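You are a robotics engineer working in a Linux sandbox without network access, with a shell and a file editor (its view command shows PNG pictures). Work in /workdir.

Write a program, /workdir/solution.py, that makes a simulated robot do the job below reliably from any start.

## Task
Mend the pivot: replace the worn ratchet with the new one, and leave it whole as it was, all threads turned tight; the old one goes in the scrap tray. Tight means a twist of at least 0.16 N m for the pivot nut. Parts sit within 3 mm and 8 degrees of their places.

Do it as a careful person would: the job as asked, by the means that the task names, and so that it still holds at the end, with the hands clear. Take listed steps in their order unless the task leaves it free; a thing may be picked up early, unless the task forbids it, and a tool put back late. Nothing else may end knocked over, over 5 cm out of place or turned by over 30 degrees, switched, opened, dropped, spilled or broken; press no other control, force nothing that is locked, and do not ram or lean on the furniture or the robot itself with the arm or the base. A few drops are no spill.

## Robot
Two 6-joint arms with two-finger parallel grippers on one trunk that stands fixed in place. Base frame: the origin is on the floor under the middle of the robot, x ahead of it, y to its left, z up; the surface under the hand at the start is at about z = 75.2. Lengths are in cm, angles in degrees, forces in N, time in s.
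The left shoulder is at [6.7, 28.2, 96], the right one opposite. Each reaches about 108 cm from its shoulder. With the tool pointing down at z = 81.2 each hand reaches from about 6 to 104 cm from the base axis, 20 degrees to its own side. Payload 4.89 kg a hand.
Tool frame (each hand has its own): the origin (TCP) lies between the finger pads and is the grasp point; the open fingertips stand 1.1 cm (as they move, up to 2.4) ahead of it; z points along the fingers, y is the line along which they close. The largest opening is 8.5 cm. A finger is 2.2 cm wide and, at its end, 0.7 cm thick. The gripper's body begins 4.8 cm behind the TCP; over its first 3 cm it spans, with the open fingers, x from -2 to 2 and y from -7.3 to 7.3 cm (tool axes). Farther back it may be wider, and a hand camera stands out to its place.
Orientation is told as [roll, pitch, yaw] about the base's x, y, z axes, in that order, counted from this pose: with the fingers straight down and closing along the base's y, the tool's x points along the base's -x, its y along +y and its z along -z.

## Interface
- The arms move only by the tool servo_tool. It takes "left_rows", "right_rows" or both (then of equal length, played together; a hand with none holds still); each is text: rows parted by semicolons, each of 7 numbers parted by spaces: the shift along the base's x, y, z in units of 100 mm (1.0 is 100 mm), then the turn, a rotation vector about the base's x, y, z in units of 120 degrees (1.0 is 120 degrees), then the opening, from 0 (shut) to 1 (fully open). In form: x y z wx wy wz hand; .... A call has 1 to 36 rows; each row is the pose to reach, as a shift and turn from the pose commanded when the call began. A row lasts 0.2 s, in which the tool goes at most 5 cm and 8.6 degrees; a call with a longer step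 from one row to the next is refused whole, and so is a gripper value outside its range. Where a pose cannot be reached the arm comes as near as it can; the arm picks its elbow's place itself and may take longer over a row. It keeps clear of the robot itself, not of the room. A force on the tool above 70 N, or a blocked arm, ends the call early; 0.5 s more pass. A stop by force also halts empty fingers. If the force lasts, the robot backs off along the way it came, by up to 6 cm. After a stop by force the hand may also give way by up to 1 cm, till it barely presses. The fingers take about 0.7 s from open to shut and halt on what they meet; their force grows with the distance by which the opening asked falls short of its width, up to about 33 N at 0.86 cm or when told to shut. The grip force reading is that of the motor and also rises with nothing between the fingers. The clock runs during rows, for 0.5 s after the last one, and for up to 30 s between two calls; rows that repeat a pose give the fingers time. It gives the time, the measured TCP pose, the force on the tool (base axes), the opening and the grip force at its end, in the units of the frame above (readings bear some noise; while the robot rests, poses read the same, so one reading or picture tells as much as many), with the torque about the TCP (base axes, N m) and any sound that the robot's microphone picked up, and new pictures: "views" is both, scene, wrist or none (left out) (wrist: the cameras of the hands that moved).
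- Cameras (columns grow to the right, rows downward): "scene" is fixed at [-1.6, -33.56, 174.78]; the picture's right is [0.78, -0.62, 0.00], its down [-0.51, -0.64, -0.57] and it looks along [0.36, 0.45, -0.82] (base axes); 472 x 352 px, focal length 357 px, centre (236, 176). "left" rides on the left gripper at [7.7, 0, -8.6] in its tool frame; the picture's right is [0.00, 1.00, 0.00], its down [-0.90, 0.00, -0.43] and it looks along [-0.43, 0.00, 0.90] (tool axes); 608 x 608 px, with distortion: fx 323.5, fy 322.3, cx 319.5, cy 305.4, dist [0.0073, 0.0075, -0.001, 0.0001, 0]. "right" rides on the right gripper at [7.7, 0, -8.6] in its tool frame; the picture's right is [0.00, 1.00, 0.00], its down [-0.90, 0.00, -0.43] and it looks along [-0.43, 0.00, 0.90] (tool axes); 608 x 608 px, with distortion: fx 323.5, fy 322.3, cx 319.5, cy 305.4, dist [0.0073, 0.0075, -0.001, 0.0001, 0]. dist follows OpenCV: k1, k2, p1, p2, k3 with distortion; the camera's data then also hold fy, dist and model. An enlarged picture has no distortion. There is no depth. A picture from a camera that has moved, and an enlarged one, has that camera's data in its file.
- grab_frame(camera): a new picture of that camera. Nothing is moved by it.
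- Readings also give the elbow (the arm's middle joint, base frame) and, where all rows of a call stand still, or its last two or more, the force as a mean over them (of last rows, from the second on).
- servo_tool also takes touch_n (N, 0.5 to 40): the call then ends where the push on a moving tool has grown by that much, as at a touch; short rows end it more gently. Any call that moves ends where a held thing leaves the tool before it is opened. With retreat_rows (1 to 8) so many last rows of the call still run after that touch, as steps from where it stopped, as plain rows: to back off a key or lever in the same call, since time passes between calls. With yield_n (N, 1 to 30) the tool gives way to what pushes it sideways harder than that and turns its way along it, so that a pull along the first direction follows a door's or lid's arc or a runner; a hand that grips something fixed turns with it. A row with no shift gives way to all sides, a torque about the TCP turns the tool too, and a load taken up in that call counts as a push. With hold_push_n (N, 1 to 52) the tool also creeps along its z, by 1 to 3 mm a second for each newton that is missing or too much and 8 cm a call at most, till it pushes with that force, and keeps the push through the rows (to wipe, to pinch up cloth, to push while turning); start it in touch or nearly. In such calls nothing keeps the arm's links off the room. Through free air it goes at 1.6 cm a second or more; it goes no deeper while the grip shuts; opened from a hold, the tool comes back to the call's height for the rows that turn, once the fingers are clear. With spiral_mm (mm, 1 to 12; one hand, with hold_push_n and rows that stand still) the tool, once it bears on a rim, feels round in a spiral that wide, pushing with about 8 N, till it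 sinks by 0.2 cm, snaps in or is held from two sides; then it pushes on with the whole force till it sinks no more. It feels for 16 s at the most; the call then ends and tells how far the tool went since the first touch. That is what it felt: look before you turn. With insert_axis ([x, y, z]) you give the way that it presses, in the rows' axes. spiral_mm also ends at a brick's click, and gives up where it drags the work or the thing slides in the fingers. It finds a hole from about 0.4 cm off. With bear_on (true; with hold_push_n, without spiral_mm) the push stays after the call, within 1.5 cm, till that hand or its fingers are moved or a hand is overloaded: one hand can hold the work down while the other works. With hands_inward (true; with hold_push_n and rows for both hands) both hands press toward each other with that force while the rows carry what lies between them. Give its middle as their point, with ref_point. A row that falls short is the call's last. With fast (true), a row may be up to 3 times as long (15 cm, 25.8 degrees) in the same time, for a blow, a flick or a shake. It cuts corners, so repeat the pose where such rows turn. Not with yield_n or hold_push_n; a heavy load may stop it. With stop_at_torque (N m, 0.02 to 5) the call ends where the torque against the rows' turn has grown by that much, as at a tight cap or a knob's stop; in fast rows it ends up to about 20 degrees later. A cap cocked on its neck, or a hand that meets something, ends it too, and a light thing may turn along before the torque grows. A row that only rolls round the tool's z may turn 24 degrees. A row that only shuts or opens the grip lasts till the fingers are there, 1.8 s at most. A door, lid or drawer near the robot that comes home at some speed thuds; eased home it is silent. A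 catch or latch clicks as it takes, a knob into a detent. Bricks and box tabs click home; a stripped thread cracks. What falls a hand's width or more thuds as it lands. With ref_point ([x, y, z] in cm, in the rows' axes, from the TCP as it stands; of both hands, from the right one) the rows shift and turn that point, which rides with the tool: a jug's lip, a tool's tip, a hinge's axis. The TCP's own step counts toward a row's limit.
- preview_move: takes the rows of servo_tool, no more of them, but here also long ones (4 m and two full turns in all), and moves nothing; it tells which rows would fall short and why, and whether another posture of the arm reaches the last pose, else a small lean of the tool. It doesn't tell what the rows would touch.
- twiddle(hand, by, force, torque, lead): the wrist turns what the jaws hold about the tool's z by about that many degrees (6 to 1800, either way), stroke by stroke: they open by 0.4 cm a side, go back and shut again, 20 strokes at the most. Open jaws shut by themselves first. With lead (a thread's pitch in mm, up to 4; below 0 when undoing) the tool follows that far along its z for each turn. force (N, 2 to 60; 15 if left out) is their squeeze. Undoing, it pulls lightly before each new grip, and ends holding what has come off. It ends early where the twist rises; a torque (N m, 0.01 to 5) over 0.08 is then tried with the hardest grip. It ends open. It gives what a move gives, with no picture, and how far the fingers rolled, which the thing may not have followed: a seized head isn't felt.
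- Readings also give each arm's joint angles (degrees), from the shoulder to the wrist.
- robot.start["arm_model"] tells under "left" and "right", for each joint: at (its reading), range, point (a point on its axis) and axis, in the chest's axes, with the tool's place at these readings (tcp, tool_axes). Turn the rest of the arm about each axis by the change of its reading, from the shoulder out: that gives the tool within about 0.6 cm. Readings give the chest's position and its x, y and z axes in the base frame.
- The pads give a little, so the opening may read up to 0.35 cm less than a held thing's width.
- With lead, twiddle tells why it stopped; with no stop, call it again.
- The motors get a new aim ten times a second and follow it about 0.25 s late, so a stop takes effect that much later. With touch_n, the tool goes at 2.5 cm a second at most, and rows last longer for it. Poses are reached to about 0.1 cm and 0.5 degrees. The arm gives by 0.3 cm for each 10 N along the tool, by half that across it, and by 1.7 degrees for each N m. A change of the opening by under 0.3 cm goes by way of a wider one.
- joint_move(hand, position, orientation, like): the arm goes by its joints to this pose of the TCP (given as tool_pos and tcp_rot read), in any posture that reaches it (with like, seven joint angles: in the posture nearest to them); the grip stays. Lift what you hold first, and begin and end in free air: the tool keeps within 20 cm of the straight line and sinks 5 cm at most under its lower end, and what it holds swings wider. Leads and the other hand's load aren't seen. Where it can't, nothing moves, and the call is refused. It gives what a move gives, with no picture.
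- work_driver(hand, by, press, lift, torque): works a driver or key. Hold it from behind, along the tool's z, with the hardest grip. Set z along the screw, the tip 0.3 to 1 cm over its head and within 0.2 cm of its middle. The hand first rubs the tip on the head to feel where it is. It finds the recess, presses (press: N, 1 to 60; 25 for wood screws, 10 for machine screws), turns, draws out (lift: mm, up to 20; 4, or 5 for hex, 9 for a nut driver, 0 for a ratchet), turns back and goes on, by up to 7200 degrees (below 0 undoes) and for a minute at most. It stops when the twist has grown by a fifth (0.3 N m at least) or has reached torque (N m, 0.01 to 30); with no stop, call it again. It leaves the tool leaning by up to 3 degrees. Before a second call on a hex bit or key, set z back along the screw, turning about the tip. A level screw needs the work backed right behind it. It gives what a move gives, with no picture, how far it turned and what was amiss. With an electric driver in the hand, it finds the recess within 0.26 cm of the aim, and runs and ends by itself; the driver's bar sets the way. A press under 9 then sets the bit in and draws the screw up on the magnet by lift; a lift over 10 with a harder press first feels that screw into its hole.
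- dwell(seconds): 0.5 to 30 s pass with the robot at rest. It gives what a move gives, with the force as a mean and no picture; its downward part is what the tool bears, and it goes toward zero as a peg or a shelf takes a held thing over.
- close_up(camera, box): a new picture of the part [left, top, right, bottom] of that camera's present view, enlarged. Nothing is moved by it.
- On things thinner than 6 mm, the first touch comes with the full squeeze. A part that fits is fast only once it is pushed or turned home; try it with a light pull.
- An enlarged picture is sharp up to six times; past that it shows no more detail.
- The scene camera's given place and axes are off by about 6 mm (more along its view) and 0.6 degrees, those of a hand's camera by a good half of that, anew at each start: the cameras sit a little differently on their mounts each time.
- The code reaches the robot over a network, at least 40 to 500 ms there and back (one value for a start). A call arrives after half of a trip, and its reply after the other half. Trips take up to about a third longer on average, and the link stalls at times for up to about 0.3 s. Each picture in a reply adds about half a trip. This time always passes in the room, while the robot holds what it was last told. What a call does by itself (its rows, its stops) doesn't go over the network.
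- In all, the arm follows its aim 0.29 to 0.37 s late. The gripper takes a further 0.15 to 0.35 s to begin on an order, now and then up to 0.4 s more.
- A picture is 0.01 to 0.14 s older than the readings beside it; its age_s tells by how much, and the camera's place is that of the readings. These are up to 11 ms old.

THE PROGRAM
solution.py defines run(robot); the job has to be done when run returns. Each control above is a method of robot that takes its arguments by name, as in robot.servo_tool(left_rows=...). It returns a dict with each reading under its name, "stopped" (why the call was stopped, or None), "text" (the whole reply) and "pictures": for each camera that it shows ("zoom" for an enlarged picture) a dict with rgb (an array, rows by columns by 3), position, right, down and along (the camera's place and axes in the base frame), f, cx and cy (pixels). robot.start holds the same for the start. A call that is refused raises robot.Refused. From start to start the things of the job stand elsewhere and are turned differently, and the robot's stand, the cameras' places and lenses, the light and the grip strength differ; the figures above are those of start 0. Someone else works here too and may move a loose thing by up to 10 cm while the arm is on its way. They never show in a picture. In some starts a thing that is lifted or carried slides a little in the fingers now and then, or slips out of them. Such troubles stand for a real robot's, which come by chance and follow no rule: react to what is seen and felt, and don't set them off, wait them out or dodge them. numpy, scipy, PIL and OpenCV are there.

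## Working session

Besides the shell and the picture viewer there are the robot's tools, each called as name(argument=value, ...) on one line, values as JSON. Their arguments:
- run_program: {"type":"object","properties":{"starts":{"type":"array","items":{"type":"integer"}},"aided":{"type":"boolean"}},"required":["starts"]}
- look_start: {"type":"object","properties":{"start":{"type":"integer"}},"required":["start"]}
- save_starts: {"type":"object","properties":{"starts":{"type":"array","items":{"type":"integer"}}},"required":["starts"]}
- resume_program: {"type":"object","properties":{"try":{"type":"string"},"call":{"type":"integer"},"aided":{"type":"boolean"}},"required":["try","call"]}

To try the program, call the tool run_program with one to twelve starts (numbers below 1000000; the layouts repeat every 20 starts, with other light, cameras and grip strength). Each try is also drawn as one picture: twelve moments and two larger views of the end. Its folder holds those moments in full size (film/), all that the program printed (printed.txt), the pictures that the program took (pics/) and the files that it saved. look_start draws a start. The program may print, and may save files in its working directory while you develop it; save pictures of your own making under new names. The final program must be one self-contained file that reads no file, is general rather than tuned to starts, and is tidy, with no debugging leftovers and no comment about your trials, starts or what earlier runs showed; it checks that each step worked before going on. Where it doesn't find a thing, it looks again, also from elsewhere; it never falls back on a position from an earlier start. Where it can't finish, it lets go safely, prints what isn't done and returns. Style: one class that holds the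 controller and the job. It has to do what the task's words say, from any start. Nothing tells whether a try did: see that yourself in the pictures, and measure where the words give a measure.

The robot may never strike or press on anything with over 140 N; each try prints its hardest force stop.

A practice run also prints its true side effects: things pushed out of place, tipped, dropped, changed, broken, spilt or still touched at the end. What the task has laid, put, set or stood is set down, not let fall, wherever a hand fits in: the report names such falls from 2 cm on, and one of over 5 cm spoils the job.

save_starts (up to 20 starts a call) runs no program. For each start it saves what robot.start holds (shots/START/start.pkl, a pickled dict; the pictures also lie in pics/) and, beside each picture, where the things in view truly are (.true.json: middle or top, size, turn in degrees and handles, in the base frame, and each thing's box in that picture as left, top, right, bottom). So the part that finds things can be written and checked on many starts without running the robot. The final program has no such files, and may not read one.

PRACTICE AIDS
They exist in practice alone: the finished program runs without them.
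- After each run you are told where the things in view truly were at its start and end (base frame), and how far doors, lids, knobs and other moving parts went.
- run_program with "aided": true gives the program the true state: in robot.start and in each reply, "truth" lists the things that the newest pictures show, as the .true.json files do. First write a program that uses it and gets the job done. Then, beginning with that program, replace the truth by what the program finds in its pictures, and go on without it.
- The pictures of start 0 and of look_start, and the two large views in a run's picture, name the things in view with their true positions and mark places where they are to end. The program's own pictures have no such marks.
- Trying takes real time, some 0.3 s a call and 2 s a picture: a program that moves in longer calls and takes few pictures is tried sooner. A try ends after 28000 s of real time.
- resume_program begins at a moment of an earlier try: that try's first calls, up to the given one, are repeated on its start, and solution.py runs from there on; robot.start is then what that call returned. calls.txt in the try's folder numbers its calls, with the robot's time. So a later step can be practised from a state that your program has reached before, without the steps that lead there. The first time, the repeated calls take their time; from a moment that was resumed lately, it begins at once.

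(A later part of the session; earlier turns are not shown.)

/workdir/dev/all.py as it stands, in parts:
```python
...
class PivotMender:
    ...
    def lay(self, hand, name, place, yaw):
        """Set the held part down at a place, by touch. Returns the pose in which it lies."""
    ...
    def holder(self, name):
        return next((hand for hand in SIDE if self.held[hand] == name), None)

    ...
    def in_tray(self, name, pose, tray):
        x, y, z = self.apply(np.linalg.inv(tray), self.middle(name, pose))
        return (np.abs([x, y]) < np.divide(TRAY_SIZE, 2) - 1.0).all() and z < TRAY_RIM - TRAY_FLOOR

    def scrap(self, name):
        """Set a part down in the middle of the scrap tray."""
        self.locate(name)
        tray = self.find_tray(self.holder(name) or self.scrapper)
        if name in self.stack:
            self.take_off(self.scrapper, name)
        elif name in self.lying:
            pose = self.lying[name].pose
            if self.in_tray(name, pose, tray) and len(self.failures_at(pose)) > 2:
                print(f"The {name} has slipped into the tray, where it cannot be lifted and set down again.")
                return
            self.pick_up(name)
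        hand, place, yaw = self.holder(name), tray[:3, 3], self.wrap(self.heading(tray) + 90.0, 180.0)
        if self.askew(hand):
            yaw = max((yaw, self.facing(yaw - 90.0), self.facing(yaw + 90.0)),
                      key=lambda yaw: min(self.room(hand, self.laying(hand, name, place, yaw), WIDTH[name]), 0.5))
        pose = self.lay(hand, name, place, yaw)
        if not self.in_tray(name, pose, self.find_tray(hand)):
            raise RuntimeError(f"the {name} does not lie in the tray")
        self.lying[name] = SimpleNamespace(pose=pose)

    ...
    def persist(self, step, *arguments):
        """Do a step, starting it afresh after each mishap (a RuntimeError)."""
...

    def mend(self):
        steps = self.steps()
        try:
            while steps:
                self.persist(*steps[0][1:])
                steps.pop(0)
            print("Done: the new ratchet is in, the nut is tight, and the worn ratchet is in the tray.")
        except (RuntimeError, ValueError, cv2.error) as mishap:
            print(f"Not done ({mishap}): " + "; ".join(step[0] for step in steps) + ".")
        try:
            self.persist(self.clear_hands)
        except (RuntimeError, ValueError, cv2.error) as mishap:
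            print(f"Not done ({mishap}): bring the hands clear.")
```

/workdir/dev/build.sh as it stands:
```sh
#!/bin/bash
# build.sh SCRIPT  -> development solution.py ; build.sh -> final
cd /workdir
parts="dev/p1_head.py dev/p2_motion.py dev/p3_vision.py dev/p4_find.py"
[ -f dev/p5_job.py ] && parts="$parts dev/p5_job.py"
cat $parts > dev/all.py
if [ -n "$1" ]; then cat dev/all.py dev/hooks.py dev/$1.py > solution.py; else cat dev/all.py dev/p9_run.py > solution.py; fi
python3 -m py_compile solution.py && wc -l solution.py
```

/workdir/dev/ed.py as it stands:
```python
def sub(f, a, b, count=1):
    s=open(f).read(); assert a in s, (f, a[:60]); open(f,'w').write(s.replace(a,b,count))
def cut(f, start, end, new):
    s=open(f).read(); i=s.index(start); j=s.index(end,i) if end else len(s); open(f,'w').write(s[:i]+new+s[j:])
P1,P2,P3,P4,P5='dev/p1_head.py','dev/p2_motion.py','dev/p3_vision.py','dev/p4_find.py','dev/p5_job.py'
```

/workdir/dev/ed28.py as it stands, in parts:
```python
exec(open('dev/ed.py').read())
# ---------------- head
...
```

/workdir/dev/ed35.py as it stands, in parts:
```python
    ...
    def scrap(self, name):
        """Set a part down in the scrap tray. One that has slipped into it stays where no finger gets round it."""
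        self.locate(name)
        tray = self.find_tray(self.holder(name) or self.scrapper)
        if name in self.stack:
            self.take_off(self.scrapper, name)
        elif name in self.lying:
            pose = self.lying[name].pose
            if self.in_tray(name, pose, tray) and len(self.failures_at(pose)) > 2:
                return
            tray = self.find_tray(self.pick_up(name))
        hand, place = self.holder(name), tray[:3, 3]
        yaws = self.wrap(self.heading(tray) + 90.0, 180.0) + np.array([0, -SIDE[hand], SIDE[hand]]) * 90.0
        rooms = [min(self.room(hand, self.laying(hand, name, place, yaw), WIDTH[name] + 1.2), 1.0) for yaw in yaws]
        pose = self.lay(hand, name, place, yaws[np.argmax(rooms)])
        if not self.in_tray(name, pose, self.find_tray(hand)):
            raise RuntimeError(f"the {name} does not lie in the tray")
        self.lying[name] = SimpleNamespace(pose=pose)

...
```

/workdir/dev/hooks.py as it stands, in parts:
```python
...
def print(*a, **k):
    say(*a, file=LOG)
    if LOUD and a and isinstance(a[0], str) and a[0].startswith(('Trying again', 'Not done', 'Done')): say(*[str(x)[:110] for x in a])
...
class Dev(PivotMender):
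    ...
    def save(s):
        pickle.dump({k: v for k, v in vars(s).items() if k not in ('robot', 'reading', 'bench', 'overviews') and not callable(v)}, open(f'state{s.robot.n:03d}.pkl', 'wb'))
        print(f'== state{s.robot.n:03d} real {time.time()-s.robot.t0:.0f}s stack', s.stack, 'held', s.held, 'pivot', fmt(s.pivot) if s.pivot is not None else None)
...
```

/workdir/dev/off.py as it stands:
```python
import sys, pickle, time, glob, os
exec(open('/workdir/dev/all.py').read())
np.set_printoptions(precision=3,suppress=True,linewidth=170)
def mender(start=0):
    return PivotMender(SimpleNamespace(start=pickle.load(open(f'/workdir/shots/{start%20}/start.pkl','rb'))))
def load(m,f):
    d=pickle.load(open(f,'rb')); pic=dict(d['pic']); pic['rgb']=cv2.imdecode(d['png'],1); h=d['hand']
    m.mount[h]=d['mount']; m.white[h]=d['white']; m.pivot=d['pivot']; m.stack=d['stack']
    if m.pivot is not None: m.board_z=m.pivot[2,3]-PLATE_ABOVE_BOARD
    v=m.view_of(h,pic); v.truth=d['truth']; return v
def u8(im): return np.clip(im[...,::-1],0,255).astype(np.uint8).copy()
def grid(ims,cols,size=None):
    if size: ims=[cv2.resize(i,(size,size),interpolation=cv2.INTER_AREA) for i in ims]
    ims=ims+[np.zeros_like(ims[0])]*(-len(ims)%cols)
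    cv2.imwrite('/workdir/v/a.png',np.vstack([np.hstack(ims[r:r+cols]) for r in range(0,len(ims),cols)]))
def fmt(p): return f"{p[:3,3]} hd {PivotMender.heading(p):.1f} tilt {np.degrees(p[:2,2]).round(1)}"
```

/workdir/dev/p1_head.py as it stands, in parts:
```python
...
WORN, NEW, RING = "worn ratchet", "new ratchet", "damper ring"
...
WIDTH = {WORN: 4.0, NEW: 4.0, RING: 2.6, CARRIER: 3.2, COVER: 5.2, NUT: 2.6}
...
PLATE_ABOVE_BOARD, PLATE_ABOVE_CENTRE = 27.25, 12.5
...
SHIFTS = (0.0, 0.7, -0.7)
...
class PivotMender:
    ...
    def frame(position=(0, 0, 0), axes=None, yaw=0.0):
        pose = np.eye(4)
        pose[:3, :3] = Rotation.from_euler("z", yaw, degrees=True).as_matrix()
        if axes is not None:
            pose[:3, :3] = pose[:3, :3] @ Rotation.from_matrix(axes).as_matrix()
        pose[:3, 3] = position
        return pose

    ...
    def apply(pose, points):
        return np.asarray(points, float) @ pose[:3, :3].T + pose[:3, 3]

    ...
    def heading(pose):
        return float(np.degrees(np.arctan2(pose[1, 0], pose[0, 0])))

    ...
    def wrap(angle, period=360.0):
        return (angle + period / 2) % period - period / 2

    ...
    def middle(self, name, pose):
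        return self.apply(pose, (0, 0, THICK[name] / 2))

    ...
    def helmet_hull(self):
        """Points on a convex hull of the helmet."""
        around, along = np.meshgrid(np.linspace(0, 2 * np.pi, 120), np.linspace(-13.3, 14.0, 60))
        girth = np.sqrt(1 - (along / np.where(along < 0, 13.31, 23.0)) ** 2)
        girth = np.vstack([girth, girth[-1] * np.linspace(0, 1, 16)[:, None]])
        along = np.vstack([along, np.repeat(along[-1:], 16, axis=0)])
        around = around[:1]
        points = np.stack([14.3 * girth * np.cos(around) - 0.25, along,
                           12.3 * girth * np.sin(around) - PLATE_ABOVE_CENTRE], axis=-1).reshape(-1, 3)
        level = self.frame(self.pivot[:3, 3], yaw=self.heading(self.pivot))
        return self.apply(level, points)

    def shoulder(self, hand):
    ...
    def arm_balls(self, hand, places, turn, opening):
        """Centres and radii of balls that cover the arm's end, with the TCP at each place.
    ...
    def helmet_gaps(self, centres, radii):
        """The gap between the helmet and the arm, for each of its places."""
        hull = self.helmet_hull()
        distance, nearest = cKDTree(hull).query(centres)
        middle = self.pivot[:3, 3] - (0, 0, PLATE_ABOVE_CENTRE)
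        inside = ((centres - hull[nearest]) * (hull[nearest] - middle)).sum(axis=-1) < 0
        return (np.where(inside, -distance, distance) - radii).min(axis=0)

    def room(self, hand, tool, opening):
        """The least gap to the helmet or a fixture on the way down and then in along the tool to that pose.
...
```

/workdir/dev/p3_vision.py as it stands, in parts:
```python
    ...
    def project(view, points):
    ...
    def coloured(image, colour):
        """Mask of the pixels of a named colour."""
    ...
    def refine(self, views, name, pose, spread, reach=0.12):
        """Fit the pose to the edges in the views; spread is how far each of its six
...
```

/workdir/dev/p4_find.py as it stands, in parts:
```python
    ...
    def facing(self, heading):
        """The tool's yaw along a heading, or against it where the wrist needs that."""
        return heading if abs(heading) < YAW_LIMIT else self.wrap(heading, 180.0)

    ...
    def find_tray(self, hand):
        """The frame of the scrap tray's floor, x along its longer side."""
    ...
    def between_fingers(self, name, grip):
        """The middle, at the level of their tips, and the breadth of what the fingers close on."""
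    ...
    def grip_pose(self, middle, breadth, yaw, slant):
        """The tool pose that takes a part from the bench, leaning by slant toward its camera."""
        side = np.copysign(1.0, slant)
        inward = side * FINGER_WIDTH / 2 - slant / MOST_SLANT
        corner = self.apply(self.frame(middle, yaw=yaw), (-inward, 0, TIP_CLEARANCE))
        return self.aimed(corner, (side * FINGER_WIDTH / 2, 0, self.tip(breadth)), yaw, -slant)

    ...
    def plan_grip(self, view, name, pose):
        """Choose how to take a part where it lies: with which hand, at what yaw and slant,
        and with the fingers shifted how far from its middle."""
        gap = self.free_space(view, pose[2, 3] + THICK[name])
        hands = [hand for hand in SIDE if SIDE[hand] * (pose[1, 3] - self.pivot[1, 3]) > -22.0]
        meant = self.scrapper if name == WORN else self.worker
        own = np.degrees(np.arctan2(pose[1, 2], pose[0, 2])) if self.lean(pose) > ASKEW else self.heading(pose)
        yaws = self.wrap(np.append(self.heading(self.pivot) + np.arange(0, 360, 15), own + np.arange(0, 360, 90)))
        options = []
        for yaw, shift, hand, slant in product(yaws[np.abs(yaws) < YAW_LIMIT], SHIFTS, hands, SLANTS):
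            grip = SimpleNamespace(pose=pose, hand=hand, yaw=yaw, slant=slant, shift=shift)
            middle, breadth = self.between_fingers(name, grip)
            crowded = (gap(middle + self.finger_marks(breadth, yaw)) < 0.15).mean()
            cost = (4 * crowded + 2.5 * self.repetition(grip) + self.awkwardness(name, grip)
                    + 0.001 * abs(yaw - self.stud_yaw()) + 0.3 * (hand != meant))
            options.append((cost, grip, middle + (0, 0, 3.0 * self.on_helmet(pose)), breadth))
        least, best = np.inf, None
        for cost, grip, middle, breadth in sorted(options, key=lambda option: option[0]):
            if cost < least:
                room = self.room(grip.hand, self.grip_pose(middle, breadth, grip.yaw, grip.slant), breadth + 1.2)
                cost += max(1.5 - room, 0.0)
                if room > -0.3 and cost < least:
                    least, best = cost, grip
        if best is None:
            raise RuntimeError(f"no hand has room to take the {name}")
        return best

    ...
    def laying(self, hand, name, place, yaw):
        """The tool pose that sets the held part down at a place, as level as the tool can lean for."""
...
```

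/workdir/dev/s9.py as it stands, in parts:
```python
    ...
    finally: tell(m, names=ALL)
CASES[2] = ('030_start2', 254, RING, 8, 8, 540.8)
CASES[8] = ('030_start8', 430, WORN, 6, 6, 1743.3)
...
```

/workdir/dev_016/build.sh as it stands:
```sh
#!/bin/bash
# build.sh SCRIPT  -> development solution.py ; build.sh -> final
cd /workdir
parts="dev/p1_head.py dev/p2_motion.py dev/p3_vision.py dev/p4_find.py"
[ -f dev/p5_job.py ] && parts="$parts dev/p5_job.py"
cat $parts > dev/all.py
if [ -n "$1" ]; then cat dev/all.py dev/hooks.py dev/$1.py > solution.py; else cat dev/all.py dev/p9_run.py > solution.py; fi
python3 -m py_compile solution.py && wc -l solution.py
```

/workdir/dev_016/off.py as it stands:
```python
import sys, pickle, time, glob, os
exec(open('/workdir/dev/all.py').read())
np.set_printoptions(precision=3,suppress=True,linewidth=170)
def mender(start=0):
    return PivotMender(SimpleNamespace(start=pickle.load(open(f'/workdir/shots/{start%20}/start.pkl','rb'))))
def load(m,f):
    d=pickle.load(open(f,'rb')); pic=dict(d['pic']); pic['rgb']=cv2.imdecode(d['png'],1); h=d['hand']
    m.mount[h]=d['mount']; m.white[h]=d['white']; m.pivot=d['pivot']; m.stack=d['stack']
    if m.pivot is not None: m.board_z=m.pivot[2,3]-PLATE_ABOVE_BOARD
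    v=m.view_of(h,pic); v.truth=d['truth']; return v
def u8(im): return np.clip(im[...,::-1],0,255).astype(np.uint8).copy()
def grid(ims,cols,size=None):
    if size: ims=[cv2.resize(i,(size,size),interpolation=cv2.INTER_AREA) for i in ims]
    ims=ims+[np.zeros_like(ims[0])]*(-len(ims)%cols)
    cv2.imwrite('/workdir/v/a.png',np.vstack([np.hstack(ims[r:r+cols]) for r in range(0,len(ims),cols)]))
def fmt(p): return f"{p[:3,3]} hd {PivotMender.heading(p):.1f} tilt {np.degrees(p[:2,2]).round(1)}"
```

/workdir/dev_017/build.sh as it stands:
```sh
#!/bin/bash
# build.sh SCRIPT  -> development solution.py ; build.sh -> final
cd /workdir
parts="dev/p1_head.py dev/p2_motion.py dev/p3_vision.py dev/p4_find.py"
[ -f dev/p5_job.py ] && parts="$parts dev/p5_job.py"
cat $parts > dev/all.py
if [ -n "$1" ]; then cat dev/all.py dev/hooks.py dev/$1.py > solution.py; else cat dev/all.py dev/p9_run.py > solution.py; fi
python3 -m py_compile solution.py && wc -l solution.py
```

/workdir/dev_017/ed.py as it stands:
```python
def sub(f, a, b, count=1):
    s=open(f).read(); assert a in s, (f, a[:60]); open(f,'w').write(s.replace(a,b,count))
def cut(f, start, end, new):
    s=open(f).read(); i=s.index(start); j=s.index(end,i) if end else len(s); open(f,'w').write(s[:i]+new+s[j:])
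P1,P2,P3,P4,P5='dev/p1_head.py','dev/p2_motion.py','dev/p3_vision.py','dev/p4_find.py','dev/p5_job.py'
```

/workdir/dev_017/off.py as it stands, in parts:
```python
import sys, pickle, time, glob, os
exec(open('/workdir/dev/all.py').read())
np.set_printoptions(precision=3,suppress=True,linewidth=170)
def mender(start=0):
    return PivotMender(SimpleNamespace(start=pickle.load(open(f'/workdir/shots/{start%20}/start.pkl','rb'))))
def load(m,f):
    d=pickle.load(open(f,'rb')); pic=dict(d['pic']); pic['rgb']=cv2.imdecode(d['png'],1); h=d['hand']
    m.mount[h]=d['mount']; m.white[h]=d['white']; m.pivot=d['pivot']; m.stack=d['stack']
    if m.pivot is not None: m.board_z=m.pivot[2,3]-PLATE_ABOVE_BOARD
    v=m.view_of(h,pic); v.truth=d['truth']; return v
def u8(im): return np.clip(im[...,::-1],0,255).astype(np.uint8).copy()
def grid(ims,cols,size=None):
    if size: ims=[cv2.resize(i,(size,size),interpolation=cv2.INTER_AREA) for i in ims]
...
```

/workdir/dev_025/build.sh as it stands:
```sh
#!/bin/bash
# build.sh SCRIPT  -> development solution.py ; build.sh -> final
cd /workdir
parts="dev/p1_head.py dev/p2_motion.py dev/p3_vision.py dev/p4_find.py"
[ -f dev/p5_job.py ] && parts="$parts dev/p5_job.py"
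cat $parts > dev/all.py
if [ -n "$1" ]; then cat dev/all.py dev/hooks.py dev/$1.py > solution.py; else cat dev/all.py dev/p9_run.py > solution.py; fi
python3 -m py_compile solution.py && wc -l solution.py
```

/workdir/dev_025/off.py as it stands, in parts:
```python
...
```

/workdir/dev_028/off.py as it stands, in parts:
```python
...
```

View /workdir/runs/033_start43/film.png

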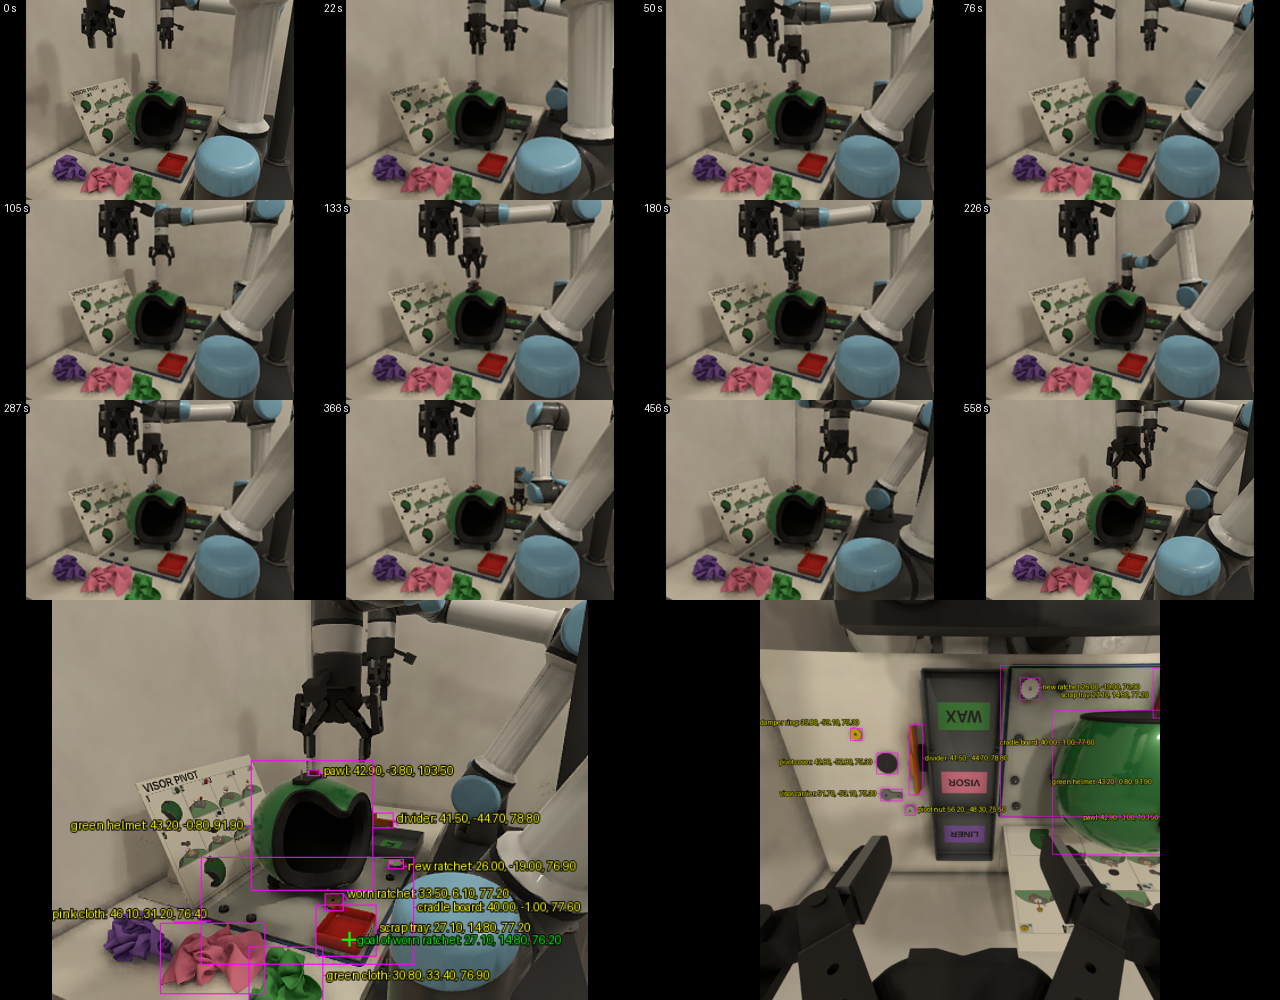

